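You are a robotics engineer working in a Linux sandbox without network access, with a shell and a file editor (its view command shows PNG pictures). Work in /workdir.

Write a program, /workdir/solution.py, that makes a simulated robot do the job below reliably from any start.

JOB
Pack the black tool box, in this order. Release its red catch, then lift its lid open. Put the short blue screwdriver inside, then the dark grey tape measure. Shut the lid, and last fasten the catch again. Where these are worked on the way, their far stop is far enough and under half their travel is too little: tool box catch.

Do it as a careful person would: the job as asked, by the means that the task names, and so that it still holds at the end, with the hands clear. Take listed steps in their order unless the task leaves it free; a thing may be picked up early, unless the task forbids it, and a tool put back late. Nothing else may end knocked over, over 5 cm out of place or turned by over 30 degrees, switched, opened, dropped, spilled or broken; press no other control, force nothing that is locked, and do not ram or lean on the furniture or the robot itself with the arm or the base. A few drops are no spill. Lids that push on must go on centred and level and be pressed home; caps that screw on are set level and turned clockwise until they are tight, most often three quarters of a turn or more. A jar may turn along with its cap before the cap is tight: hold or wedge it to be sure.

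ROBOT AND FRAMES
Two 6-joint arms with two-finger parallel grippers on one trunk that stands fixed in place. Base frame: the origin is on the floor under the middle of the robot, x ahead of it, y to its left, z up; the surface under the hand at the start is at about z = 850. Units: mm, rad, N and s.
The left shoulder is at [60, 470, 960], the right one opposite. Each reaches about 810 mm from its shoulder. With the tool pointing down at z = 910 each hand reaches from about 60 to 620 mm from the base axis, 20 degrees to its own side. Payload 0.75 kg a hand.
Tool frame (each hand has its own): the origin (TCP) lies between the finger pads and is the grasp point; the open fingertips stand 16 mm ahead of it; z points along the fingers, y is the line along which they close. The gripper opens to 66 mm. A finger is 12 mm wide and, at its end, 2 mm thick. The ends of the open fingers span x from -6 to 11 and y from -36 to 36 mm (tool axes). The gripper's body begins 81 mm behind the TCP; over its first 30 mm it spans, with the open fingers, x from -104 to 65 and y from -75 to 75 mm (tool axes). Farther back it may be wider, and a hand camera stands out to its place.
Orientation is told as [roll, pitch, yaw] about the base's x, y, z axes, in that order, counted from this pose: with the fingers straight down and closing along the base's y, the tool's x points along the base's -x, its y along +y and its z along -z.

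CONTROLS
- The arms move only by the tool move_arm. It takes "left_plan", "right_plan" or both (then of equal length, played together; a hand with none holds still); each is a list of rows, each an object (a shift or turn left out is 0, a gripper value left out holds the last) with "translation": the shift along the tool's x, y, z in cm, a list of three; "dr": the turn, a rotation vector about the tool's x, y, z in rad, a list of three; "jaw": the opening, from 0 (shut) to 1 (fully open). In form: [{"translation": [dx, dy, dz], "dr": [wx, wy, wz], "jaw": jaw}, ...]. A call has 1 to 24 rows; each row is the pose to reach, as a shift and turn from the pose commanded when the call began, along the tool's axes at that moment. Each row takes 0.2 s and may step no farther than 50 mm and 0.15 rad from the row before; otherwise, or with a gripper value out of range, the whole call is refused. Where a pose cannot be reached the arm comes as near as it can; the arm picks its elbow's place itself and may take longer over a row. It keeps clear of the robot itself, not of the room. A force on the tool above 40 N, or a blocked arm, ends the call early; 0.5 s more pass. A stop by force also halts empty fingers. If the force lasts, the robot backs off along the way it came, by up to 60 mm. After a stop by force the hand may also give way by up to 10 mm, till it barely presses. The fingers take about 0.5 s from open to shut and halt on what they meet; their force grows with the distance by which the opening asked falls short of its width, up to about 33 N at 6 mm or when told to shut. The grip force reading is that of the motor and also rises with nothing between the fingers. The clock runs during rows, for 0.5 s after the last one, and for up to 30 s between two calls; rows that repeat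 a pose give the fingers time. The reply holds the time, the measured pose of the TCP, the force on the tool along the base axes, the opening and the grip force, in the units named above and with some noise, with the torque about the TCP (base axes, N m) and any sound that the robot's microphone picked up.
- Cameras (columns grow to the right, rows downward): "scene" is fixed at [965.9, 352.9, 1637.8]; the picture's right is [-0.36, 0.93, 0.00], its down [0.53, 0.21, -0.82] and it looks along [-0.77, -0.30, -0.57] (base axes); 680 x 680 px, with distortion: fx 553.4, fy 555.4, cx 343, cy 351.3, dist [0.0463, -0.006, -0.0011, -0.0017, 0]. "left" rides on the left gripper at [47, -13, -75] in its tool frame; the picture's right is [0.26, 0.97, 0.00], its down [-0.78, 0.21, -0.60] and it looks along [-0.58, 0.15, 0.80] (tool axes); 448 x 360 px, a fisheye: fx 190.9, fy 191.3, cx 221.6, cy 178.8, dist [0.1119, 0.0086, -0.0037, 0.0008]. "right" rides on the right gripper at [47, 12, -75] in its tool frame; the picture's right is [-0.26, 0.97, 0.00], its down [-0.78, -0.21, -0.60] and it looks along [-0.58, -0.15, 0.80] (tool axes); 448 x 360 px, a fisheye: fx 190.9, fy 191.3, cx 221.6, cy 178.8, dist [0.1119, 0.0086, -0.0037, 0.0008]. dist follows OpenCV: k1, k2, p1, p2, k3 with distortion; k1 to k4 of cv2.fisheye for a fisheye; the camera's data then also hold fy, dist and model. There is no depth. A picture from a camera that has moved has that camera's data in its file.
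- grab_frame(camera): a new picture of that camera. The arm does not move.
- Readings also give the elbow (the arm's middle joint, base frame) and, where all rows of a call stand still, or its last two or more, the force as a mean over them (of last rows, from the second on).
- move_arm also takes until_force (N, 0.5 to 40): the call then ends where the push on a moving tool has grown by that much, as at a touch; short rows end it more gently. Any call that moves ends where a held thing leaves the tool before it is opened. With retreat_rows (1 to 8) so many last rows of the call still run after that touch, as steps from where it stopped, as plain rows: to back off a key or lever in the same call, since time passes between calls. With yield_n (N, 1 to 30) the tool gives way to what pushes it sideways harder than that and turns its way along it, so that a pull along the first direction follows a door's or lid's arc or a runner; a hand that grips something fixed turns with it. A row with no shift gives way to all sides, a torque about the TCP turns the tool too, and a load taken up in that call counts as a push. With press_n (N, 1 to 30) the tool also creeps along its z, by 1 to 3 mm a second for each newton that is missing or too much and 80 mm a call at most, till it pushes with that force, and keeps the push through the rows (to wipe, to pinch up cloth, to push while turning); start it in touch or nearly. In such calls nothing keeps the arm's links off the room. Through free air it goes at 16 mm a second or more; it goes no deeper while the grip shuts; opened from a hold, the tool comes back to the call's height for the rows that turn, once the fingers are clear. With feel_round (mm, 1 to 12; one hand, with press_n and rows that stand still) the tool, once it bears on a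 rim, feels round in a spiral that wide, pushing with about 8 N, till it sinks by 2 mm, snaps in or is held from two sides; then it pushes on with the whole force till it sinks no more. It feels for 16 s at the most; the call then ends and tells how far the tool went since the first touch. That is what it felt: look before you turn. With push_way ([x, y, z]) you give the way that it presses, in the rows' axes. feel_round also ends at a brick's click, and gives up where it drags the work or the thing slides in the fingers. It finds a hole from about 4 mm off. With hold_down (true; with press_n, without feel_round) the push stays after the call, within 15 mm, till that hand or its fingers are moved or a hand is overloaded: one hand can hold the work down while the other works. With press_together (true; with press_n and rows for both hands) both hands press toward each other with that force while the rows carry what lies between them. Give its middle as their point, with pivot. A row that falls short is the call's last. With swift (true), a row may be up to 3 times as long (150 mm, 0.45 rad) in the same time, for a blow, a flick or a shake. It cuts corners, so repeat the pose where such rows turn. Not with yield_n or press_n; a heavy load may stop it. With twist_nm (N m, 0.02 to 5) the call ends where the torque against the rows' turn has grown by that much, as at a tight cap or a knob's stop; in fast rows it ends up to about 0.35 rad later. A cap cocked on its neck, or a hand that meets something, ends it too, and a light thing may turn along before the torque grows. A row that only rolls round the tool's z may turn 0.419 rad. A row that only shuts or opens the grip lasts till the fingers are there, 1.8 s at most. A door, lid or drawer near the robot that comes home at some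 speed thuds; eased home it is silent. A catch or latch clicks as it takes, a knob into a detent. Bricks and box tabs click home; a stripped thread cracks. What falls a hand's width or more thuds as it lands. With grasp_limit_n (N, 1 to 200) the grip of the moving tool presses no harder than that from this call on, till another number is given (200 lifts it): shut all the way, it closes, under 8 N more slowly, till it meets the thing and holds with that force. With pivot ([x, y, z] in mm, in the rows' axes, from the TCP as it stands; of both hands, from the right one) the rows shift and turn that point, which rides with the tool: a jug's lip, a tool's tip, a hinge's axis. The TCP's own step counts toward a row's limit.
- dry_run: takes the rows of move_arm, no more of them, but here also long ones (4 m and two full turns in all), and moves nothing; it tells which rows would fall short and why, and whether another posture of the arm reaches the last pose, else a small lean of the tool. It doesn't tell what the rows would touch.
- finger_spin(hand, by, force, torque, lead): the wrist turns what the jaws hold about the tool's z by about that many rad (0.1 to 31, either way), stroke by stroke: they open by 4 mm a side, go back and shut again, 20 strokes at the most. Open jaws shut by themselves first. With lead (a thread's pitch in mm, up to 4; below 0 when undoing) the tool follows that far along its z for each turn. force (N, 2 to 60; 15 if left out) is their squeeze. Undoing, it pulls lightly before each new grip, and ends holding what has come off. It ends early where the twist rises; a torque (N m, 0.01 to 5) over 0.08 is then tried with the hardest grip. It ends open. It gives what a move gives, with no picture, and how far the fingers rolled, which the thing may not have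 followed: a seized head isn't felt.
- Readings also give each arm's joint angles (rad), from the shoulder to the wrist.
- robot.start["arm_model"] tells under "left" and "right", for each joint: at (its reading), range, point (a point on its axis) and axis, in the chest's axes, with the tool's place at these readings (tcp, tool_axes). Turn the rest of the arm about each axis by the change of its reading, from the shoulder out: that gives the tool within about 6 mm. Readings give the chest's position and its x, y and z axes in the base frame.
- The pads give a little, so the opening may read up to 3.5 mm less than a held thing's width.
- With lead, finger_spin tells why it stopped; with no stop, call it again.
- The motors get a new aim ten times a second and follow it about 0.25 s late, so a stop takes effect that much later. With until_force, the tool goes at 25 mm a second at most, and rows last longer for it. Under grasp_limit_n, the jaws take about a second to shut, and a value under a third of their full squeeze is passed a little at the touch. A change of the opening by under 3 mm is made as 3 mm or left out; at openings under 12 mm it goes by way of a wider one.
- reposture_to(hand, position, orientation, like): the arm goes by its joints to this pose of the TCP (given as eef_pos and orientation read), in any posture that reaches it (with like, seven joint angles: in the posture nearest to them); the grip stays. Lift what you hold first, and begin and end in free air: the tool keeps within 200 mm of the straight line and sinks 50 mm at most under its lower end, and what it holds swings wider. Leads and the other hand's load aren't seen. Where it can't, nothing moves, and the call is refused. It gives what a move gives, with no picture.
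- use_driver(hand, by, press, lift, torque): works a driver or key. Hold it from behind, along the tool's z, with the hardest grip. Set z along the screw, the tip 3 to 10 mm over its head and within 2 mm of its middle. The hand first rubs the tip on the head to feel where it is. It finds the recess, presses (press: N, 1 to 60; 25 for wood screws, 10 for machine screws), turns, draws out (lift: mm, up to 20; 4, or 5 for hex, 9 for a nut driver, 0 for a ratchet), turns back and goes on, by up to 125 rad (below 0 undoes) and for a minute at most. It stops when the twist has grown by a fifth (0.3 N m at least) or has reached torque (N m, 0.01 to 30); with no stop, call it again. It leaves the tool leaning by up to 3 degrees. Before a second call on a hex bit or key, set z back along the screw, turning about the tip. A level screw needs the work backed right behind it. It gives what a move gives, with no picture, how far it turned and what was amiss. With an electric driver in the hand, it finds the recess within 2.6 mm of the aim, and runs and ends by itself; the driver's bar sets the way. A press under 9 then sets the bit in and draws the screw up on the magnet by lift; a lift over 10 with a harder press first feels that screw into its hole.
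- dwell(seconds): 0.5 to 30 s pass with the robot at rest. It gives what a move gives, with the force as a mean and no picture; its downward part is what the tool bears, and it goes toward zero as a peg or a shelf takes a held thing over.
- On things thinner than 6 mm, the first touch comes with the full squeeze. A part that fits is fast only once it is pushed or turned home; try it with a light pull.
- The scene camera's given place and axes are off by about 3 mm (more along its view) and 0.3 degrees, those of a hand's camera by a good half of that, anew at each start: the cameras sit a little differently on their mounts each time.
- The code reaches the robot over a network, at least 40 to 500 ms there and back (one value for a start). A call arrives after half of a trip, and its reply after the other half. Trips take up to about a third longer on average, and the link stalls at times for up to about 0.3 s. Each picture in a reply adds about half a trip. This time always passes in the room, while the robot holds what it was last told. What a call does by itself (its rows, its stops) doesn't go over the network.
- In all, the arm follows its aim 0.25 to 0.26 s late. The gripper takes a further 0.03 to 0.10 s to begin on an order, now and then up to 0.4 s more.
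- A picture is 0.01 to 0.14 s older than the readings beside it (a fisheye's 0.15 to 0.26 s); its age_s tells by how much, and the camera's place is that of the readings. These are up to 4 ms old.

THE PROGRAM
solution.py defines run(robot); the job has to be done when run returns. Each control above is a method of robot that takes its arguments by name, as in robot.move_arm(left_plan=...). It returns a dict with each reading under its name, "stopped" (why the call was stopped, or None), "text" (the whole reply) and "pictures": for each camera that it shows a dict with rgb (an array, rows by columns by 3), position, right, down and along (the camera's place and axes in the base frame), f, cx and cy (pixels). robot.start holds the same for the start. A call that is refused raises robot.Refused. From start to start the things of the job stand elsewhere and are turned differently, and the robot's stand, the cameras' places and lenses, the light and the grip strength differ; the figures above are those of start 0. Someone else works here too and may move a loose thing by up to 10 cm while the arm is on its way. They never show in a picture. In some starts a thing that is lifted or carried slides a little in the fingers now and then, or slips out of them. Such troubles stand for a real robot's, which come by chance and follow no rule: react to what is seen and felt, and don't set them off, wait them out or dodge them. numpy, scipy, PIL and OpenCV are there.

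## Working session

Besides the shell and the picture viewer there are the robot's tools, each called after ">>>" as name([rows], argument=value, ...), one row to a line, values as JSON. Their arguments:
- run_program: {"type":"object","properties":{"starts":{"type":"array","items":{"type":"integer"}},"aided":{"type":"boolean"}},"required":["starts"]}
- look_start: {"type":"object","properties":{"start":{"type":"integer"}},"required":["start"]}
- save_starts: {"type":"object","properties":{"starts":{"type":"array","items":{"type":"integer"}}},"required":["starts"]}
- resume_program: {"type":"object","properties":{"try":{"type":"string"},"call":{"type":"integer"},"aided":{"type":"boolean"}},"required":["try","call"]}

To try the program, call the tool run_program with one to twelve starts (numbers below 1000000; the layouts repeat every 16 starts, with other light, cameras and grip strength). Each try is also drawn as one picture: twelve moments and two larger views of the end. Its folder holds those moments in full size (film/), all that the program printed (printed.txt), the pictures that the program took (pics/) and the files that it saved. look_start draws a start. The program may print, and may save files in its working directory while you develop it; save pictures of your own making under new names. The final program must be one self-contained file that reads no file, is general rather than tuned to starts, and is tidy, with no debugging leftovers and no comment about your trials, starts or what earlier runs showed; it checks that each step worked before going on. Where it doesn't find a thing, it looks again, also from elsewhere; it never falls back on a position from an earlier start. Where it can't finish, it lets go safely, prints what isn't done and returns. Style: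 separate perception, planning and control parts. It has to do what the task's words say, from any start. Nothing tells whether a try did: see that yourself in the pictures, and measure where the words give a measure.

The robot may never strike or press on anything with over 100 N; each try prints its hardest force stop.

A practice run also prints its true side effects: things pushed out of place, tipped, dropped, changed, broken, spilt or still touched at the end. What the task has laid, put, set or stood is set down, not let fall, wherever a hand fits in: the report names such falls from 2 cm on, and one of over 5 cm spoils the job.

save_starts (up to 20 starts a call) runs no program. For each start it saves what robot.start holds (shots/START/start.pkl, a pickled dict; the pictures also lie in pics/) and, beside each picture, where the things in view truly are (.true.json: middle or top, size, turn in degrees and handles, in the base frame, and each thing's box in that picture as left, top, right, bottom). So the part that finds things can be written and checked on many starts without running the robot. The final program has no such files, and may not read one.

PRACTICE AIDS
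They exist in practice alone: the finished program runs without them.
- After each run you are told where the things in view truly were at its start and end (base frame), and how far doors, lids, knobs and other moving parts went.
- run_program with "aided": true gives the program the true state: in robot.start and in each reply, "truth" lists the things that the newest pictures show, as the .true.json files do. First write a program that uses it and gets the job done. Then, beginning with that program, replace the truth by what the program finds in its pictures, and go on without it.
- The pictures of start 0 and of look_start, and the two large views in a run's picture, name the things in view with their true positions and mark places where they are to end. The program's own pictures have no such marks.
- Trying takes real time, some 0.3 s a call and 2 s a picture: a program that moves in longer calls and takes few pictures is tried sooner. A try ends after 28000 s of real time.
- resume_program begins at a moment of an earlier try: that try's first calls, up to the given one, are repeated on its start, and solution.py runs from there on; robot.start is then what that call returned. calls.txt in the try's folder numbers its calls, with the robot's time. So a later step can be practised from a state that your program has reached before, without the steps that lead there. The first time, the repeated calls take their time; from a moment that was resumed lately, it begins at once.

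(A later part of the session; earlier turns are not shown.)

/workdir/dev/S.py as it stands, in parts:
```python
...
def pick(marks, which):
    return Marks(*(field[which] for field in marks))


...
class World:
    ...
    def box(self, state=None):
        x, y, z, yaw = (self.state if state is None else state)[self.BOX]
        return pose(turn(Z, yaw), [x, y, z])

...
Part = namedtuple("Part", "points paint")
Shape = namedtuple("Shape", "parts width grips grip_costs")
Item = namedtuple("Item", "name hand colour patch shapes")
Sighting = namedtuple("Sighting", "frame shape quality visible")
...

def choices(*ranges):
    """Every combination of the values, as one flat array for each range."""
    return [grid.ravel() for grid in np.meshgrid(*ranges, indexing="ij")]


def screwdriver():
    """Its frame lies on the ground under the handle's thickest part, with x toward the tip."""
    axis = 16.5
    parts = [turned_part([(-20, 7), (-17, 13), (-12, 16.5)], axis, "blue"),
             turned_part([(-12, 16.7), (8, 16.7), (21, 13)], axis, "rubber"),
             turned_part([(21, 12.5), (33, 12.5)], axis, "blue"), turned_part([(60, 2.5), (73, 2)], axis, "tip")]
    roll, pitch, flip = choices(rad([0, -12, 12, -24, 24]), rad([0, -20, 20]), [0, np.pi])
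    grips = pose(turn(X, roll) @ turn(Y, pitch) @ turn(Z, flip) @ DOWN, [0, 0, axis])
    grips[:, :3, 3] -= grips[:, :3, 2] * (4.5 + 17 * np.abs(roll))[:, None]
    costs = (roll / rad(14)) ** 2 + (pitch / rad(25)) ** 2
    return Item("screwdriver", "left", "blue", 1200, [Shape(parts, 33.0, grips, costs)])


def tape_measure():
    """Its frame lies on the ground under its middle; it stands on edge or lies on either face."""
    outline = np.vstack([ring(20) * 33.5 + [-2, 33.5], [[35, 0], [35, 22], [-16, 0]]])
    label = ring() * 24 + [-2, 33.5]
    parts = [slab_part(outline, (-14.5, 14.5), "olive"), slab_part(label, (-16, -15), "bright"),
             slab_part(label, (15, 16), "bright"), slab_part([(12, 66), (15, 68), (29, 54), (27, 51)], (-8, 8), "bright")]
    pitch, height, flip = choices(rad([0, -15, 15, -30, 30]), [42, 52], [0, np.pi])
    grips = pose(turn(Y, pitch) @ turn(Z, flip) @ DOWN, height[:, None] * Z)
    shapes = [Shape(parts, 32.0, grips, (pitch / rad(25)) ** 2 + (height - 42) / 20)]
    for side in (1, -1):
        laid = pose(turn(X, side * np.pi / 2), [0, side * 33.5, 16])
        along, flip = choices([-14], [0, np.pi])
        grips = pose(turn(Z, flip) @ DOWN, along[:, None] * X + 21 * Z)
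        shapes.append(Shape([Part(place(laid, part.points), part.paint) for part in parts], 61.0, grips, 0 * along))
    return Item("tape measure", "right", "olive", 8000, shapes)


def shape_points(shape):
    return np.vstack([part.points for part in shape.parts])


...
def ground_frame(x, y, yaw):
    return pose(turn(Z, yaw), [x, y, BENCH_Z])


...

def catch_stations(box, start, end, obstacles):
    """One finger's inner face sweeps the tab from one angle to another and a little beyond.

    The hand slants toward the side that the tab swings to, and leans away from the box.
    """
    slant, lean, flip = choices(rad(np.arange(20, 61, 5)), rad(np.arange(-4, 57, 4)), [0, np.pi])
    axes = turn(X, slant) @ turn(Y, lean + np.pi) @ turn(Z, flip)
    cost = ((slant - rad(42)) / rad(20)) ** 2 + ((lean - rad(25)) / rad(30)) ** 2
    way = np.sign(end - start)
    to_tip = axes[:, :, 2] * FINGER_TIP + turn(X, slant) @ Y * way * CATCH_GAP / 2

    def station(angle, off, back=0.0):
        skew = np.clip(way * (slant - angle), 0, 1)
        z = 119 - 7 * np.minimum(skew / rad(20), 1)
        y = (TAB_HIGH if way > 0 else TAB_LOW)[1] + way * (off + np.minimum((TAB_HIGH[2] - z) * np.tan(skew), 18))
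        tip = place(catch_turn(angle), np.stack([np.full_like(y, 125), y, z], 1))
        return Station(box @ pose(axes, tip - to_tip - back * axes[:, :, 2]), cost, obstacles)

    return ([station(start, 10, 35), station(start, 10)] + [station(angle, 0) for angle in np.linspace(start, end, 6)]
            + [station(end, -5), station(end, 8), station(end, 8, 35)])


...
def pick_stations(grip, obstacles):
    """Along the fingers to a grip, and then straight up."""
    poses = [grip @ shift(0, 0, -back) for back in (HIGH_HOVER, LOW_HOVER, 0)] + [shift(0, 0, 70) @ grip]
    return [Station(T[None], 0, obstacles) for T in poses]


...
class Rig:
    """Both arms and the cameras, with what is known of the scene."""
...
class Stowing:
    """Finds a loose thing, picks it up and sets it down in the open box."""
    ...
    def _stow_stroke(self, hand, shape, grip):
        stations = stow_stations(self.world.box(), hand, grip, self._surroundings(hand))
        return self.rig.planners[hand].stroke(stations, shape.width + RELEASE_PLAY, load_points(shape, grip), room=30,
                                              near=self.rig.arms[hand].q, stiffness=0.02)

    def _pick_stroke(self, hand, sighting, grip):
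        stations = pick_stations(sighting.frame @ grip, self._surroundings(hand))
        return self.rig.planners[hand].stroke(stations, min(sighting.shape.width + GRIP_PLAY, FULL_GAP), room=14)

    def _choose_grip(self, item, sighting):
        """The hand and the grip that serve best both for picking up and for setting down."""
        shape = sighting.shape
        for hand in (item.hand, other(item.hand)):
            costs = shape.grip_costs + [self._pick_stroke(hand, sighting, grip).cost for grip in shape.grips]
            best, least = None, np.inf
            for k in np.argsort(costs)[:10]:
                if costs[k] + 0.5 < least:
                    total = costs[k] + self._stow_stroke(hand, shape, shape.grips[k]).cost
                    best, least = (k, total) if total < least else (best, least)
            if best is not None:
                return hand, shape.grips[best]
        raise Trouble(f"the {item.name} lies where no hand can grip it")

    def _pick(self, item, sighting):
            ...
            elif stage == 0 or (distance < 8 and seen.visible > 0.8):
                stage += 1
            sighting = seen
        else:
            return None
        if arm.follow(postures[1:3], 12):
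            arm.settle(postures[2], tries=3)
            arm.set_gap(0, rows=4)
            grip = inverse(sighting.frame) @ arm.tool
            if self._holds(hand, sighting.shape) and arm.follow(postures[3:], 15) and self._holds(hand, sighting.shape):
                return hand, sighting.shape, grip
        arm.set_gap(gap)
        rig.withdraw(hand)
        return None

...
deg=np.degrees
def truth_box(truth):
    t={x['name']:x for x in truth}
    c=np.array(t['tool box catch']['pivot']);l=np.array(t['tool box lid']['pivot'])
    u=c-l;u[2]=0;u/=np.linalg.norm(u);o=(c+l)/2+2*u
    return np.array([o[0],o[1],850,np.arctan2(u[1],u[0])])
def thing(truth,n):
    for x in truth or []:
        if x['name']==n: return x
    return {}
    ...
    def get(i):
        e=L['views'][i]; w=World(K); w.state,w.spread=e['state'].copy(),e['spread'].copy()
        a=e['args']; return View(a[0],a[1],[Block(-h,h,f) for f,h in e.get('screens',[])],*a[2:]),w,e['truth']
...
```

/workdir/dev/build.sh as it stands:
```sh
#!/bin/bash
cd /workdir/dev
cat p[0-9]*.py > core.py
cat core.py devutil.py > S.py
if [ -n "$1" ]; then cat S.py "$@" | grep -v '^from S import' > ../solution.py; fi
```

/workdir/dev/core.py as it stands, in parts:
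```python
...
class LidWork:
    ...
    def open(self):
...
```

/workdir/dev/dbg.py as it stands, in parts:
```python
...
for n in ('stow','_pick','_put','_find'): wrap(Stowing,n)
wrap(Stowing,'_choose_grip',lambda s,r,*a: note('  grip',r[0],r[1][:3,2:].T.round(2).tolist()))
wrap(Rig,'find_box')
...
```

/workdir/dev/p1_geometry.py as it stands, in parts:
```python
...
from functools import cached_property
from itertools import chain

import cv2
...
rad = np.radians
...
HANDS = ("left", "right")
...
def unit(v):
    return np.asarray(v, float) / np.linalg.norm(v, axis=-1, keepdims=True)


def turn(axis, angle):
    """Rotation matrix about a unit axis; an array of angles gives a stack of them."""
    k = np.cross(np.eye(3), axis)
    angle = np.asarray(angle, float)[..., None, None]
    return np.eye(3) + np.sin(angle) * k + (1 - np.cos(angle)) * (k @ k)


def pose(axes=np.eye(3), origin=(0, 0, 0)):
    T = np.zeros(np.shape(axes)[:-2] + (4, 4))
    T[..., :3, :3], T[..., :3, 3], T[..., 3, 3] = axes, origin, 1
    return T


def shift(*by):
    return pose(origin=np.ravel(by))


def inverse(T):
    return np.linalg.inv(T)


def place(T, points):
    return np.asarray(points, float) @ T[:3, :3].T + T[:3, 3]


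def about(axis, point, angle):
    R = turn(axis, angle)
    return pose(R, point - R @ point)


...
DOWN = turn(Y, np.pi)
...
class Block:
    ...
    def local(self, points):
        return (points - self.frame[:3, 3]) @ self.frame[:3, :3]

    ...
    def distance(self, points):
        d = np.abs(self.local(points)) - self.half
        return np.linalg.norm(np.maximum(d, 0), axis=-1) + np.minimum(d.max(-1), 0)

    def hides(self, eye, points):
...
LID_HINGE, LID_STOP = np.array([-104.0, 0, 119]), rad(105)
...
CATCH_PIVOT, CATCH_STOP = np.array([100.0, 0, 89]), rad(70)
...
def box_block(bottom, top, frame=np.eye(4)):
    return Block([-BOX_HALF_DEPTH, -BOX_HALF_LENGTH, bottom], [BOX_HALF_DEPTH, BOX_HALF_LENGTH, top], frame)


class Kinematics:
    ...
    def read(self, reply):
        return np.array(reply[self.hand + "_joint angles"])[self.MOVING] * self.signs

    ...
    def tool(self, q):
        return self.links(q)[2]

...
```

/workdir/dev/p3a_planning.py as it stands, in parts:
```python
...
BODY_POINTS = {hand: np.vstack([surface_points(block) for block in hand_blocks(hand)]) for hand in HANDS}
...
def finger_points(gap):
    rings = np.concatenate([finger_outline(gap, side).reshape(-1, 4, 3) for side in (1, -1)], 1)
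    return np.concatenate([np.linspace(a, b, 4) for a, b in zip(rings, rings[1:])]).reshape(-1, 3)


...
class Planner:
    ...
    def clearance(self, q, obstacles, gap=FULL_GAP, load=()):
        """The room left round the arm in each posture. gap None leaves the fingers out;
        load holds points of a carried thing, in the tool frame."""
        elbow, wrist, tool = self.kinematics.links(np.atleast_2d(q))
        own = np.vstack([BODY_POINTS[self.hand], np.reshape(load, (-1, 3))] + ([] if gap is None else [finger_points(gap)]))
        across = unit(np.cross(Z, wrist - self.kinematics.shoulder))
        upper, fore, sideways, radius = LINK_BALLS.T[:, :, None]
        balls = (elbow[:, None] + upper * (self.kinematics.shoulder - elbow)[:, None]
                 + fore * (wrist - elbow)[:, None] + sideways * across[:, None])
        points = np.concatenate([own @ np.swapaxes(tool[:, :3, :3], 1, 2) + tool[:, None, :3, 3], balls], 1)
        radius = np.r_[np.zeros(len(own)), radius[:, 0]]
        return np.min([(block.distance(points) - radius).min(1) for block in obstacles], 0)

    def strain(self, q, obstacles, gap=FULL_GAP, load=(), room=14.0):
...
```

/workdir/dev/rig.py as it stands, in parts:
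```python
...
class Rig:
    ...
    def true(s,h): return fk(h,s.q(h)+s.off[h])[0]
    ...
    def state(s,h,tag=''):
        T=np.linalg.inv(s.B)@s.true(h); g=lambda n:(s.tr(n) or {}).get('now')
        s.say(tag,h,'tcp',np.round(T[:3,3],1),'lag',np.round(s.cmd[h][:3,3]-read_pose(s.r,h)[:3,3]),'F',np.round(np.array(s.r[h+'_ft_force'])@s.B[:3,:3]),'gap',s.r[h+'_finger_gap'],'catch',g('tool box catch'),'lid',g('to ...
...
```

```bash
cd /workdir; cut -c1-190 runs/009_start11/notes.txt; cat runs/009_start11/printed.txt; ls runs/009_start11 runs/009_start11/film
```

```text
> find_box 
  c1 move_arm r rows11 t3 pos[305.0, -470.0, 1185.0] F[11.0, 2.0, 11.0] gap65.9 g0.0 stop=None   0.0 -0.0
  view 0 scene
  c3 move_arm l rows18 t11 pos[360.0, -15.0, 1080.0] F[-11.0, 18.0, -7.0] gap65.9 g0.0 stop=None   0.0 -0.0
  view 1 left
  FIT [0.97, 135.05, 2.33] [-0.0, -1.2] err [4.1, 4.8, -0.0]
  c5 move_arm l rows13 t16 pos[432.0, 230.0, 1108.0] F[-19.0, 10.0, -12.0] gap65.9 g0.0 stop=None   0.0 -0.0
  view 2 left
  FIT [0.86, 47.81, 1.73] [-0.0, -1.2] err [0.4, 3.5, 0.3]
  c7 move_arm l rows13 t20 pos[311.0, 469.0, 1187.0] F[12.0, -1.0, 13.0] gap65.9 g0.1 stop=None   0.0 -0.0
  c8 move_arm r rows11 t23 pos[483.0, -306.0, 1142.0] F[-22.0, -9.0, -16.0] gap65.9 g0.1 stop=None   0.0 -0.0
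  view 3 right
  FIT [0.89, 43.12, 1.05] [-0.0, -1.2] err [0.4, 3.3, 0.3]
  c10 move_arm r rows9 t27 pos[381.0, -105.0, 1110.0] F[-16.0, -20.0, -14.0] gap65.9 g0.0 stop=None   0.0 -0.0
  view 4 right
  FIT [0.95, 88.76, 1.39] [-0.0, -0.9] err [-1.2, 2.7, 0.1]
  c12 move_arm r rows9 t30 pos[356.0, -74.0, 1078.0] F[10.0, 14.0, 4.0] gap65.9 g0.1 stop=None   0.0 -0.0
  view 5 right
  FIT [0.92, 113.88, 0.94] [-0.0, -0.9] err [-1.6, 2.7, 0.1]
  c14 move_arm r rows15 t35 pos[310.0, -477.0, 1183.0] F[2.0, 0.0, -7.0] gap65.9 g0.0 stop=None   0.0 -0.0
> _push 70
  c15 move_arm l rows19 t44 pos[340.0, -21.0, 996.0] F[2.0, -2.0, 7.0] gap43.9 g0.0 stop=None   0.0 -0.0
  view 6 left
  FIT [0.93, 107.71, 1.14] [-0.0, -1.0] err [-1.9, 2.5, 0.2]
  c17 move_arm l rows6 t49 pos[346.0, -37.0, 967.0] F[-9.0, 15.0, 0.0] gap43.9 g0.0 stop=None   0.0 -0.0
  c18 move_arm l rows2 t50 pos[349.0, -38.0, 967.0] F[-9.0, 16.0, -2.0] gap43.9 g0.1 stop=None   0.0 -0.0
  c19 move_arm l rows14 t54 pos[348.0, 5.0, 944.0] F[2.0, -5.0, 9.0] gap44.6 g1.6 stop=None   70.0 -0.0
  c20 move_arm l rows2 t55 pos[348.0, 5.0, 944.0] F[0.0, -2.0, 11.0] gap45.4 g3.7 stop=None   70.0 -0.0
  c21 move_arm l rows6 t57 pos[340.0, 19.0, 977.0] F[8.0, -16.0, -2.0] gap43.9 g0.0 stop=None   70.0 -0.0
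> _measure left
  view 7 left
  FIT [0.91, 96.4, 0.96] [-0.0, 69.9] err [-2.0, 1.4, 0.5]
  CATCH est 69.9 true 70.0
> open
  c23 move_arm l rows14 t64 pos[391.0, 332.0, 1293.0] F[1.0, -1.0, -10.0] gap43.9 g0.0 stop=None   70.0 -0.0
  c24 move_arm l rows13 t67 pos[310.0, 470.0, 1186.0] F[-1.0, -1.0, 4.0] gap43.9 g0.1 stop=None   70.0 -0.0
> _take_handle right 22
  c25 move_arm r rows16 t71 pos[477.0, -91.0, 1078.0] F[-15.0, -12.0, -6.0] gap40.0 g0.0 stop=None   70.0 -0.0
  view 8 right
  FIT [0.8, 53.12, 1.78] [-0.0, 70.1] err [-3.0, 1.4, 0.7]
  c27 move_arm r rows7 t75 pos[486.0, -63.0, 1032.0] F[1.0, -1.0, 5.0] gap40.0 g0.1 stop=None   70.0 -0.0
  c28 move_arm r rows3 t76 pos[484.0, -63.0, 1030.0] F[-5.0, -3.0, 3.0] gap9.4 g32.7 stop=None   70.0 -0.0
> _swing_handle right 
  c29 move_arm r rows10 t79 pos[514.0, -60.0, 1057.0] F[-26.0, -17.0, -15.0] gap8.6 g33.1 stop=None   70.0 17.6
  c30 move_arm r rows2 t80 pos[516.0, -61.0, 1060.0] F[-11.0, -4.0, -17.0] gap8.6 g33.3 stop=None   70.0 19.1
  c31 move_arm r rows2 t82 pos[518.0, -62.0, 1061.0] F[7.0, 10.0, -9.0] gap8.6 g33.0 stop=None   70.0 19.9
  c32 move_arm r rows2 t83 pos[518.0, -62.0, 1060.0] F[-1.0, 0.0, -3.0] gap8.6 g32.7 stop=stopped in row 2 (right hand): the force on the tool passed its limit at 40 N (the readings are from
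  lid est 19.9
> _take_edge left 105
  c33 move_arm l rows17 t88 pos[469.0, 191.0, 1022.0] F[2.0, 1.0, 4.0] gap56.2 g0.1 stop=None   70.0 18.8
  view 9 left
  FIT [0.94, 112.68, 2.77] [18.8, 70.0] err [-7.1, 1.2, 0.2]
  c35 move_arm l rows9 t93 pos[458.0, 132.0, 1022.0] F[20.0, -5.0, -6.0] gap56.2 g0.1 stop=None   70.0 18.7
  c36 move_arm l rows2 t95 pos[457.0, 132.0, 1025.0] F[17.0, -5.0, -6.0] gap56.2 g0.1 stop=None   70.0 18.7
  c37 move_arm l rows6 t97 pos[462.0, 131.0, 1035.0] F[-4.0, 1.0, -5.0] gap56.2 g0.1 stop=None   70.0 18.7
  c38 move_arm r rows3 t98 pos[516.0, -62.0, 1059.0] F[-9.0, -7.0, -5.0] gap39.6 g0.0 stop=None   70.0 16.7
  c39 move_arm r rows8 t101 pos[502.0, -96.0, 1112.0] F[1.0, 3.0, -7.0] gap39.6 g0.0 stop=None   70.0 16.9
  c40 move_arm r rows16 t105 pos[313.0, -473.0, 1183.0] F[12.0, 1.0, 9.0] gap39.6 g0.1 stop=None   70.0 17.1
> _swing_edge left 
  c41 move_arm l rows20 t110 pos[549.0, 129.0, 1105.0] F[-24.0, 7.0, -0.0] gap56.2 g0.9 stop=None   70.0 60.2
  c42 move_arm l rows20 t115 pos[646.0, 129.0, 1098.0] F[-30.0, 11.0, 1.0] gap56.2 g0.1 stop=None   70.0 105.0
  c43 move_arm l rows7 t117 pos[644.0, 194.0, 1076.0] F[32.0, -7.0, -4.0] gap56.2 g0.0 stop=None   70.0 105.0
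> _confirm left 105
  view 10 left
  FIT [0.95, 101.75, 0.75] [105.0, 70.0] err [-6.6, 2.1, 0.2]
> stow screwdriver
> _find screwdriver 
  c45 move_arm l rows17 t123 pos[497.0, 356.0, 1112.0] F[21.0, -3.0, 7.0] gap65.9 g0.0 stop=None   70.0 105.0
  view 11 left
  SEE scre [435.0, 272.0, 866.0] -23.0 0 [([429.0, 274.0], -22, 33, 0.63, 1.0), ([429.0, 274.0], -22, 33, 0.63, 1.0)]
> _pick screwdriver 
> _choose_grip screwdriver 
  grip left [[0.0, -0.21, -0.98], [-0.0, 1.68, 24.38]]
  c47 move_arm l rows19 t135 pos[445.0, 296.0, 989.0] F[19.0, -6.0, 4.0] gap55.1 g0.0 stop=None   70.0 105.0
  view 12 left
  SEE scre [435.0, 272.0, 866.0] -23.0 0 [([427.0, 275.0], -24, 33, 0.62, 1.0), ([427.0, 275.0], -22, 33, 0.62, 1.0)]
  c49 move_arm l rows4 t138 pos[440.0, 285.0, 930.0] F[3.0, -1.0, 7.0] gap55.1 g0.1 stop=None   70.0 105.0
  view 13 left
  SEE scre [435.0, 272.0, 866.0] -23.0 0 [([427.0, 275.0], -22, 33, 0.61, 1.0), ([427.0, 275.0], -24, 33, 0.61, 1.0)]
  c51 move_arm l rows8 t141 pos[433.0, 270.0, 874.0] F[3.0, -1.0, 7.0] gap55.1 g0.1 stop=None   70.0 105.0
  c52 move_arm l rows2 t143 pos[433.0, 272.0, 873.0] F[3.0, -2.0, 6.0] gap55.1 g0.1 stop=None   70.0 105.0
  c53 move_arm l rows4 t145 pos[433.0, 272.0, 873.0] F[4.0, -1.0, 9.0] gap33.5 g33.0 stop=None   70.0 105.0
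  c54 move_arm l rows7 t147 pos[434.0, 273.0, 940.0] F[0.0, -0.0, -10.0] gap33.5 g33.1 stop=None   70.0 105.0
> _put left  
  c55 move_arm l rows17 t152 pos[457.0, 64.0, 1033.0] F[-21.0, 23.0, -13.0] gap33.5 g32.2 stop=None   70.0 105.0
  c56 move_arm l rows16 t156 pos[478.0, 7.0, 881.0] F[-18.0, 20.0, -1.0] gap33.5 g33.0 stop=None   70.0 105.0
  c57 move_arm l rows3 t158 pos[478.0, 7.0, 881.0] F[-13.0, 14.0, -0.0] gap47.5 g0.1 stop=None   70.0 105.0
  c58 move_arm l rows11 t161 pos[459.0, 68.0, 1031.0] F[12.0, -12.0, -1.0] gap47.5 g0.0 stop=None   70.0 105.0
  view 14 left
> _find screwdriver  left
  SEE scre [484.0, 13.0, 869.0] 29.0 0 [([478.0, 13.0], 30, 33, 0.71, 1.0), ([477.0, 13.0], 32, 33, 0.7, 1.0)]
  c60 move_arm l rows16 t166 pos[314.0, 470.0, 1185.0] F[12.0, -2.0, 10.0] gap47.5 g0.0 stop=None   70.0 105.0
> stow tape measure
> _find tape measure 
  c61 move_arm r rows8 t169 pos[490.0, -398.0, 1123.0] F[-13.0, -4.0, -6.0] gap65.5 g0.0 stop=None   70.0 105.0
  view 15 right
  SEE tape [536.0, -304.0, 883.0] -4.0 1 [([532.0, -305.0], 0, 32, 0.77, 0.94)]
> _pick tape measure 
> _choose_grip tape measure 
  grip right [[0.0, 0.0, -1.0], [0.0, 0.0, 52.0]]
  c63 move_arm r rows7 t175 pos[537.0, -304.0, 1020.0] F[-19.0, -8.0, -6.0] gap53.6 g0.0 stop=None   70.0 105.0
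  view 16 right
  SEE tape [536.0, -304.0, 883.0] -4.0 1 [([535.0, -304.0], -4, 32, 0.68, 1.0)]
> _choose_grip tape measure 
Traceback (most recent call last):
  File "solution.py", line 1671, in g
    r=f(self,*a,**k)
  File "solution.py", line 1519, in _pick
    hand, grip = self._choose_grip(item, sighting)
                 ~~~~~~~~~~~~~~~~~^^^^^^^^^^^^^^^^
  File "solution.py", line 1671, in g
    r=f(self,*a,**k)
  File "solution.py", line 1512, in _choose_grip
    raise Trouble(f"the {item.name} lies where no hand can grip it")
<run_path>.Trouble: the tape measure lies where no hand can grip it
runs/009_start11:
calls.txt
film
film.png
log.pkl
notes.txt
pics
printed.txt
solution.py

runs/009_start11/film:
00_0s.png
01_11s.png
02_27s.png
03_44s.png
04_57s.png
05_71s.png
06_89s.png
07_101s.png
08_117s.png
09_143s.png
10_161s.png
11_176s.png
```

```bash
cd /workdir; ls shots/0 shots/0/pics; python3 - <<'E'
import json,glob,collections
c=collections.Counter()
for s in range(16):
    f=glob.glob(f'shots/{s}/**/*scene*.true.json',recursive=True)[0]
    t=json.load(open(f))
    t=t if isinstance(t,list) else t.get('things',t)
    if s==0: print(json.dumps(t)[:2500])
    print(s,[(x['name'],[round(v) for v in (x.get('centre') or x.get('middle') or x.get('top') or [])[:2]],x.get('yaw')) for x in t if 'catch' not in x['name'] and 'lid' not in x['name']])
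E
```

```text
shots/0:
pics
start.pkl

shots/0/pics:
000_left.json
000_left.png
000_left.true.json
000_right.json
000_right.png
000_right.true.json
000_scene.json
000_scene.png
000_scene.true.json
[{"name": "tool box catch", "centre": [455.0, -68.0, 961.0], "handles": [[470.0, -72.0, 969.0]], "moves": "turns", "axis": [0.96, 0.26, 0.0], "pivot": [442.0, -63.0, 939.0], "now": 0.0, "shut_open": [0.0, 70.0], "box": [203, 456, 231, 490]}, {"name": "tool box lid", "centre": [346.0, -89.0, 996.0], "handles": [[346.0, -89.0, 1034.0]], "moves": "turns", "axis": [0.26, -0.96, 0.0], "pivot": [246.0, -116.0, 969.0], "now": -0.0, "shut_open": [0.0, 105.0], "box": [100, 372, 354, 477]}, {"name": "stubby screwdriver", "centre": [274.0, 339.0, 866.0], "size": [95.0, 36.0, 33.0], "yaw": 138.0, "tilt": 0, "foot_top_z": [850.0, 883.0], "handles": [[293.0, 321.0, 866.0]], "box": [452, 497, 499, 522]}, {"name": "tool box", "centre": [342.0, -90.0, 912.0], "size": [208.0, 400.0, 124.0], "yaw": -165.0, "tilt": 0, "foot_top_z": [850.0, 974.0], "box": [104, 399, 354, 526]}, {"name": "tape measure", "centre": [317.0, -409.0, 883.0], "size": [72.0, 32.0, 67.0], "yaw": -82.0, "tilt": 1, "foot_top_z": [850.0, 917.0], "box": [94, 393, 129, 427]}, {"name": "press ram", "centre": [720.0, 500.0, 1074.0], "moves": "slides", "axis": [0.0, 0.0, -1.0], "now": -0.0, "shut_open": [0.0, 42.0], "box": [636, 698, 662, 705]}, {"name": "press lever", "centre": [741.0, 440.0, 1227.0], "handles": [[729.0, 440.0, 1345.0]], "moves": "turns", "axis": [0.0, -1.0, 0.0], "pivot": [755.0, 440.0, 1085.0], "now": -0.0, "shut_open": [0.0, 95.0], "box": [562, 503, 686, 706]}]
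0 [('stubby screwdriver', [274, 339], 138.0), ('tool box', [342, -90], -165.0), ('tape measure', [317, -409], -82.0), ('press ram', [720, 500], None), ('press lever', [741, 440], None)]
1 [('stubby screwdriver', [260, 259], -157.0), ('tool box', [336, -52], 4.0), ('tape measure', [320, -331], 33.0), ('press ram', [720, 500], None), ('press lever', [741, 440], None)]
2 [('stubby screwdriver', [461, 382], -55.0), ('tool box', [426, -53], -9.0), ('tape measure', [328, -389], 99.0)]
3 [('stubby screwdriver', [368, 417], 153.0), ('tool box', [372, 6], -4.0), ('tape measure', [406, -397], 77.0), ('bronze bush of cover one', [620, 322], None)]
4 [('stubby screwdriver', [363, 256], -100.0), ('tool box', [304, -50], 0.0), ('tape measure', [330, -351], 109.0), ('grease tin', [510, -100], -90.0), ('bronze bush of cover one', [500, 270], None), ('press ram', [720, 450], None), ('bearing cover', [500, 270], -90.0), ('ball bearing', [500, 20], -90.0), ('press lever', [741, 391], None)]
5 [('stubby screwdriver', [348, 251], 80.0), ('tool box', [365, -55], -1.0), ('tape measure', [324, -483], -117.0), ('press ram', [720, 450], None), ('press lever', [741, 390], None)]
6 [('stubby screwdriver', [428, 357], 111.0), ('tool box', [424, -34], 0.0), ('tape measure', [458, -289], -124.0)]
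7 [('stubby screwdriver', [332, 176], 155.0), ('tool box', [369, -119], 13.0), ('tape measure', [437, -412], -103.0), ('press ram', [720, 500], None), ('press lever', [741, 441], None)]
8 [('stubby screwdriver', [394, 333], -31.0), ('tool box', [386, 14], -4.0), ('tape measure', [280, -238], 179.0), ('bronze bush of cover one', [570, 363], None), ('bearing cover', [570, 363], -90.0), ('press ram', [720, 500], None), ('press lever', [741, 441], None)]
9 [('stubby screwdriver', [454, 289], 57.0), ('tool box', [431, 13], -5.0), ('tape measure', [435, -296], 152.0)]
10 [('stubby screwdriver', [326, 305], -32.0), ('tool box', [315, 50], 0.0), ('tape measure', [396, -291], 147.0), ('ball bearing', [511, 120], -90.0), ('grease tin', [521, 0], -90.0), ('ball bearing', [541, 230], -90.0)]
11 [('stubby screwdriver', [459, 262], -23.0), ('tool box', [488, -50], 0.0), ('tape measure', [536, -304], -4.0)]
12 [('stubby screwdriver', [313, 283], -54.0), ('tool box', [350, -97], -175.0), ('tape measure', [407, -347], -162.0), ('press ram', [720, 500], None), ('grease tin', [580, -125], -90.0), ('press lever', [741, 440], None)]
13 [('stubby screwdriver', [310, 271], -163.0), ('tool box', [317, -88], 177.0), ('tape measure', [268, -367], 134.0), ('grease tin', [514, -150], -90.0), ('press ram', [720, 400], None), ('bronze bush of cover one', [504, 220], None)]
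14 [('stubby screwdriver', [394, 294], -37.0), ('tool box', [399, -17], 0.0), ('tape measure', [446, -339], 112.0)]
15 [('stubby screwdriver', [401, 398], -139.0), ('tool box', [356, 50], 0.0), ('tape measure', [312, -293], 141.0), ('ball bearing', [552, 120], -90.0), ('bronze bush of cover one', [552, 370], None), ('ball bearing', [582, 230], -90.0)]
```

View /workdir/runs/009_start0/film.png

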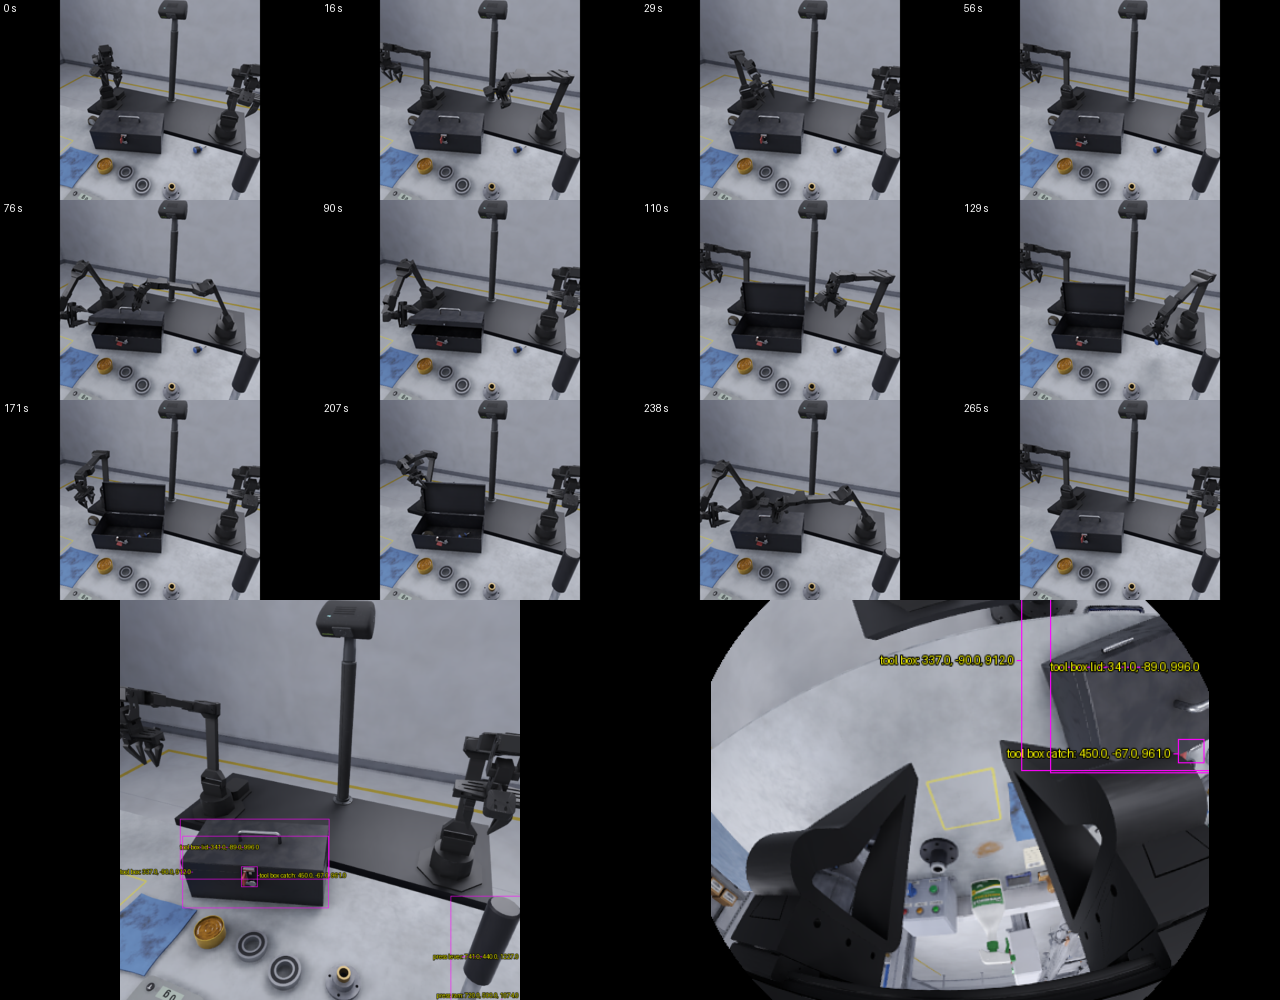

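```bash
cd /workdir/dev; python3 - <<'E'
import re
def sub(f,a,b):
    s=open(f).read(); assert s.count(a)==1,(f,a,s.count(a)); open(f,'w').write(s.replace(a,b))
sub('p1_geometry.py','from itertools import chain\n','from itertools import chain, product\n')
f='p2c_things.py'
sub(f,'''Shape = namedtuple("Shape", "parts width grips grip_costs")
''','''Grip = namedtuple("Grip", "pick hold cost")
Shape = namedtuple("Shape", "parts width grips")
''')
sub(f,'''def choices(*ranges):
    """Every combination of the values, as one flat array for each range."""
    return [grid.ravel() for grid in np.meshgrid(*ranges, indexing="ij")]

''','''def grips_across(point, pitches, cost=0.0, rolls=(0, -12, 12, -24, 24), rise=0.0):
    """Grips across a thing's x axis: the tool's pose in the thing's frame as the fingers close,
    and its pose once the thing has rolled square between them. rise keeps the fingertips off the ground."""
    grips = []
    for roll, pitch, flip in product(rad(rolls), rad(pitches), (0, np.pi)):
        hold = pose(turn(Y, pitch) @ turn(Z, flip) @ DOWN, point) @ shift(0, 0, -rise * (1 + 4 * abs(roll)))
        grips.append(Grip(about(X, point, roll) @ hold, hold, cost + (roll / rad(12)) ** 2 + (pitch / rad(25)) ** 2))
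    return grips

''')
sub(f,'''    roll, pitch, flip = choices(rad([0, -12, 12, -24, 24]), rad([0, -20, 20]), [0, np.pi])
    grips = pose(turn(X, roll) @ turn(Y, pitch) @ turn(Z, flip) @ DOWN, [0, 0, axis])
    grips[:, :3, 3] -= grips[:, :3, 2] * (4.5 + 17 * np.abs(roll))[:, None]
    costs = (roll / rad(14)) ** 2 + (pitch / rad(25)) ** 2
    return Item("screwdriver", "left", "blue", 1200, [Shape(parts, 33.0, grips, costs)])
''','''    grips = grips_across(axis * Z, (0, -20, 20, -40, 40), rise=4.4)
    return Item("screwdriver", "left", "blue", 1200, [Shape(parts, 33.0, grips)])
''')
sub(f,'''    pitch, height, flip = choices(rad([0, -15, 15, -30, 30]), [42, 52], [0, np.pi])
    grips = pose(turn(Y, pitch) @ turn(Z, flip) @ DOWN, height[:, None] * Z)
    shapes = [Shape(parts, 32.0, grips, (pitch / rad(25)) ** 2 + (height - 42) / 20)]
''','''    pitches = (0, -15, 15, -30, 30, -45, 45)
    shapes = [Shape(parts, 32.0, grips_across(42 * Z, pitches, rolls=(0,)) + grips_across(52 * Z, pitches, cost=0.5))]
''')
sub(f,'''        along, flip = choices([-14], [0, np.pi])
        grips = pose(turn(Z, flip) @ DOWN, along[:, None] * X + 21 * Z)
        shapes.append(Shape([Part(place(laid, part.points), part.paint) for part in parts], 61.0, grips, 0 * along))
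''','''        grips = grips_across(21 * Z - 14 * X, (0,), rolls=(0,))
        shapes.append(Shape([Part(place(laid, part.points), part.paint) for part in parts], 61.0, grips))
''')
f='p3b_strokes.py'
sub(f,'''def catch_stations(''','''def choices(*ranges):
    """Every combination of the values, as one flat array for each range."""
    return [grid.ravel() for grid in np.meshgrid(*ranges, indexing="ij")]


def catch_stations(''')
f='p6_job.py'
sub(f,'pick_stations(sighting.frame @ grip, ','pick_stations(sighting.frame @ grip.pick, ')
sub(f,'costs = shape.grip_costs + [self._pick_stroke(hand, sighting, grip).cost for grip in shape.grips]','costs = [grip.cost + self._pick_stroke(hand, sighting, grip).cost for grip in shape.grips]')
sub(f,'shape, shape.grips[k]).cost','shape, shape.grips[k].hold).cost')
sub(f,'''            grip = inverse(sighting.frame) @ arm.tool
''','')
sub(f,'return hand, sighting.shape, grip\n','return hand, sighting.shape, grip.hold\n')
sub('dbg.py','r[1][:3,2:]','r[1].pick[:3,2:]')
E
./build.sh
cat > f1.py <<'E'
from S import *
import collections
class Fake:
    def __init__(s,st): s.start=st
def setup(s):
    st=pickle.load(open(f'/workdir/shots/{s}/start.pkl','rb'))
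    t=json.load(open(f'/workdir/shots/{s}/pics/000_scene.true.json'))
    rig=Rig(Fake(st)); rig.world.state[:4]=truth_box(t); rig.world.state[4:6]=LID_STOP,CATCH_STOP; rig.box_found=True
    return rig,t
def parked(rig):
    r=dict(rig.link.reply)
    for h in HANDS:
        k=rig.arms[h].kinematics; a=np.zeros(7); a[k.MOVING]=rad([0,-17,83,0,114,0])*k.signs; r[h+'_joint angles']=a
    rig.link.reply=r
if __name__=='__main__':
  rng=np.random.default_rng(1); res=collections.Counter()
  for s in range(int(sys.argv[1]),16,2):
    rig,t=setup(s); parked(rig); S=Stowing(rig)
    for item,n in ((screwdriver(),'stubby screwdriver'),(tape_measure(),'tape measure')):
        x=thing(t,n); c=np.array(x.get('handles',[x['centre']])[0])
        for k in range(5):
            d=np.zeros(2) if k==0 else unit(rng.normal(size=2))*rng.uniform(50,100)
            yaw=rad(x['yaw'])+(rng.uniform(-1,1) if k else 0)
            F=ground_frame(*(c[:2]+d),yaw); sh=item.shapes[0]
            gapb=box_block(0,120,rig.world.box()).distance(place(F,shape_points(sh))).min()
            if gapb<5 or F[0,3]<230: continue
            t0=time.time()
            try:
                h,g=S._choose_grip(item,Sighting(F,sh,1,1)); r=(h,round(g.cost,1),round(S._pick_stroke(h,Sighting(F,sh,1,1),g).cost,1),round(S._stow_stroke(h,sh,g.hold).cost,1))
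            except Trouble as e: r='FAIL'
            res[r=='FAIL']+=1
            if k==0 or r=='FAIL' or r[1]+r[2]>3: print(s,n[:4],k,F[:2,3].round(),round(deg(yaw)),'gap',round(gapb),r,round(time.time()-t0,1),flush=True)
  print(res)
E
(OMP_NUM_THREADS=1 python3 f1.py 0 > ../tmp/o0 & OMP_NUM_THREADS=1 python3 f1.py 1 > ../tmp/o1; wait; cat ../tmp/o0 ../tmp/o1)
```

```text
Traceback (most recent call last):
  File "/workdir/dev/f1.py", line 18, in <module>
    rig,t=setup(s); parked(rig); S=Stowing(rig)
          ~~~~~^^^
  File "/workdir/dev/f1.py", line 8, in setup
    rig=Rig(Fake(st)); rig.world.state[:4]=truth_box(t); rig.world.state[4:6]=LID_STOP,CATCH_STOP; rig.box_found=True
                                           ~~~~~~~~~^^^
  File "/workdir/dev/S.py", line 1596, in truth_box
    t={x['name']:x for x in truth}
       ~^^^^^^^^
TypeError: string indices must be integers, not 'str'
Traceback (most recent call last):
  File "/workdir/dev/f1.py", line 18, in <module>
    rig,t=setup(s); parked(rig); S=Stowing(rig)
          ~~~~~^^^
  File "/workdir/dev/f1.py", line 8, in setup
    rig=Rig(Fake(st)); rig.world.state[:4]=truth_box(t); rig.world.state[4:6]=LID_STOP,CATCH_STOP; rig.box_found=True
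                                           ~~~~~~~~~^^^
  File "/workdir/dev/S.py", line 1596, in truth_box
    t={x['name']:x for x in truth}
       ~^^^^^^^^
TypeError: string indices must be integers, not 'str'
```

```bash
cd /workdir/dev; sed -i "s|000_scene.true.json'))|000_scene.true.json'))['things']|" f1.py
(OMP_NUM_THREADS=1 python3 f1.py 0 > ../tmp/o0 & OMP_NUM_THREADS=1 python3 f1.py 1 > ../tmp/o1; wait; cat ../tmp/o0 ../tmp/o1)
```

```text
Still running in the background as job /tmp/bash_jobs.1000/9c1125f7bf1f (pid 2521).
```

```bash
cat /workdir/tmp/o0 /workdir/tmp/o1; nproc; uptime
```

```text
0 stub 0 [293. 321.] 138 gap 188 ('left', np.float64(0.0), np.float64(1.4), np.float64(2.2)) 13.6
0 tape 0 [ 317. -409.] -82 gap 68 ('right', np.float64(0.4), np.float64(1.5), np.float64(3.6)) 24.3
2 stub 0 [446. 403.] -55 gap 199 ('left', np.float64(0.0), np.float64(1.0), np.float64(2.1)) 12.3
2 tape 0 [ 328. -389.] 99 gap 110 ('right', np.float64(0.0), np.float64(1.4), np.float64(1.8)) 24.3
4 stub 0 [367. 282.] -100 gap 60 ('left', np.float64(0.0), np.float64(1.1), np.float64(2.2)) 23.7
4 tape 0 [ 330. -351.] 109 gap 63 ('right', np.float64(0.0), np.float64(1.3), np.float64(2.1)) 25.8
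6 stub 0 [438. 333.] 111 gap 146 ('left', np.float64(0.0), np.float64(1.0), np.float64(2.0)) 17.9
1 stub 0 [284. 269.] -157 gap 99 ('left', np.float64(0.0), np.float64(1.3), np.float64(2.1)) 21.5
1 tape 0 [ 320. -331.] 33 gap 48 ('right', np.float64(0.5), np.float64(1.4), np.float64(1.5)) 10.7
1 tape 4 [ 359. -291.] 47 gap 6 ('right', np.float64(1.9), np.float64(2.5), np.float64(1.7)) 9.0
3 stub 0 [391. 405.] 153 gap 180 ('left', np.float64(0.0), np.float64(1.2), np.float64(2.2)) 20.1
3 tape 0 [ 406. -397.] 77 gap 163 ('right', np.float64(0.0), np.float64(1.1), np.float64(1.8)) 23.8
5 stub 0 [343. 225.] 80 gap 59 ('left', np.float64(0.0), np.float64(1.1), np.float64(2.1)) 11.3
5 tape 0 [ 324. -483.] -117 gap 190 ('right', np.float64(0.0), np.float64(1.5), np.float64(1.9)) 25.6
7 stub 0 [356. 165.] 155 gap 59 ('left', np.float64(0.6), np.float64(1.1), np.float64(2.1)) 6.5
2
 12:39:27 up  1:21,  0 users,  load average: 2.03, 1.78, 1.06
```

```bash
kill -- -$(cat /tmp/bash_jobs.1000/9c1125f7bf1f/pid); cd /workdir/dev; python3 - <<'E'
def sub(f,a,b):
    s=open(f).read(); assert s.count(a)==1,(f,a,s.count(a)); open(f,'w').write(s.replace(a,b))
sub('p1_geometry.py','''        d = np.abs(self.local(points)) - self.half
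        return np.linalg.norm(np.maximum(d, 0), axis=-1) + np.minimum(d.max(-1), 0)
''','''        """How far points lie outside the block; below 0 inside."""
        axes, flat = self.frame[:3, :3].T, np.reshape(points, (-1, 3)).T
        d = np.abs(axes @ flat - axes @ self.frame[:3, 3:]) - self.half[:, None]
        outside = np.maximum(d, 0)
        distance = np.sqrt(np.einsum("ij,ij->j", outside, outside)) + np.minimum(d.max(0), 0)
        return distance.reshape(np.shape(points)[:-1])
''')
sub('p3a_planning.py','''        points = np.concatenate([own @ np.swapaxes(tool[:, :3, :3], 1, 2) + tool[:, None, :3, 3], balls], 1)
        radius = np.r_[np.zeros(len(own)), radius[:, 0]]
        return np.min([(block.distance(points) - radius).min(1) for block in obstacles], 0)
''','''        points = own @ np.swapaxes(tool[:, :3, :3], 1, 2) + tool[:, None, :3, 3]
        middles, reach = points.mean(1), np.linalg.norm(own - own.mean(0), axis=1).max()
        room = np.min([(block.distance(balls) - radius.T).min(1) for block in obstacles], 0)
        for block in sorted(obstacles, key=lambda block: block.distance(middles[0])):
            near = (block.distance(middles) - reach < room) & (room > -20)
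            if near.any():
                room[near] = np.minimum(room[near], block.distance(points[near]).min(1))
        return room
''')
sub('p6_job.py','''            costs = [grip.cost + self._pick_stroke(hand, sighting, grip).cost for grip in shape.grips]
            best, least = None, np.inf
            for k in np.argsort(costs)[:10]:
                if costs[k] + 0.5 < least:
                    total = costs[k] + self._stow_stroke(hand, shape, shape.grips[k].hold).cost
                    best, least = (k, total) if total < least else (best, least)
            if best is not None:
                return hand, shape.grips[best]
''','''            costs = [grip.cost + self._pick_stroke(hand, sighting, grip).cost for grip in shape.grips]
            best, least = None, np.inf
            for k in np.argsort(costs)[:10]:
                if costs[k] + 2 < least:
                    total = costs[k] + self._stow_stroke(hand, shape, shape.grips[k].hold).cost
                    best, least = (k, total) if total < least else (best, least)
            if best is not None:
                return hand, shape.grips[best]
''')
E
./build.sh; cat > t.py <<'E'
from f1 import *
import cProfile,pstats
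rig,t=setup(11); parked(rig); S=Stowing(rig); item=tape_measure()
F=ground_frame(535,-304,rad(-4))
pr=cProfile.Profile(); pr.enable()
h,g=S._choose_grip(item,Sighting(F,item.shapes[0],1,1))
pr.disable(); print(h,g.cost,g.pick[:3,2]); pstats.Stats(pr).sort_stats('tottime').print_stats(8)
print(len(BODY_POINTS['left']),len(finger_points(50)))
E
OMP_NUM_THREADS=1 python3 t.py | cut -c1-150
```

```text
right 1.5 [ 0.          0.20791169 -0.9781476 ]
         388841 function calls (388833 primitive calls) in 0.882 seconds

   Ordered by: internal time
   List reduced from 193 to 8 due to restriction <8>

   ncalls  tottime  percall  cumtime  percall filename:lineno(function)
     6315    0.276    0.000    0.379    0.000 /workdir/dev/S.py:111(distance)
      106    0.092    0.001    0.621    0.006 /workdir/dev/S.py:827(clearance)
    12516    0.061    0.000    0.061    0.000 {method 'reduce' of 'numpy.ufunc' objects}
     6315    0.040    0.000    0.040    0.000 {built-in method numpy._core._multiarray_umath.c_einsum}
     1703    0.029    0.000    0.155    0.000 /workdir/dev/S.py:41(turn)


436 128
```

```bash
cd /workdir/dev; sed -i 's/r=(h,round(g.cost,1),round(S._pick_stroke(h,Sighting(F,sh,1,1),g).cost,1),round(S._stow_stroke(h,sh,g.hold).cost,1))/r=(h,round(float(g.cost),1),round(float(S._pick_stroke(h,Sighting(F,sh,1,1),g).cost),1))/; s/range(5)/range(9)/; s/if k==0 or r==.FAIL. or r\[1\]+r\[2\]>3/if r=="FAIL" or r[1]+r[2]>3.5/' f1.py
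(OMP_NUM_THREADS=1 timeout 550 python3 f1.py 0 > ../tmp/o0 & OMP_NUM_THREADS=1 timeout 550 python3 f1.py 1 > ../tmp/o1; wait; cat ../tmp/o0 ../tmp/o1)
```

```text
0 tape 4 [ 254. -348.] -122 gap 24 ('right', 1.9, 2.8) 0.6
0 tape 5 [ 367. -335.] -117 gap 7 ('right', 1.9, 2.5) 1.7
10 stub 0 [304. 319.] -32 gap 29 ('left', 1.0, 2.7) 0.6
10 tape 6 [ 429. -198.] 169 gap 27 ('right', 4.5, 1.0) 0.5
14 tape 3 [ 439. -261.] 144 gap 12 ('right', 1.9, 2.0) 0.6
Counter({False: 115})
5 stub 7 [290. 180.] 49 gap 12 ('left', 1.6, 2.6) 0.6
7 stub 5 [435. 124.] 158 gap 15 FAIL 0.1
7 tape 8 [ 424. -359.] -135 gap 16 ('right', 1.9, 1.8) 0.5
9 stub 3 [373. 270.] 15 gap 32 ('left', 1.6, 2.2) 0.4
9 tape 3 [ 470. -227.] 159 gap 11 FAIL 0.3
11 tape 1 [ 617. -305.] -4 gap 37 ('right', 5.9, 1.1) 0.3
Counter({False: 117, True: 2})
```

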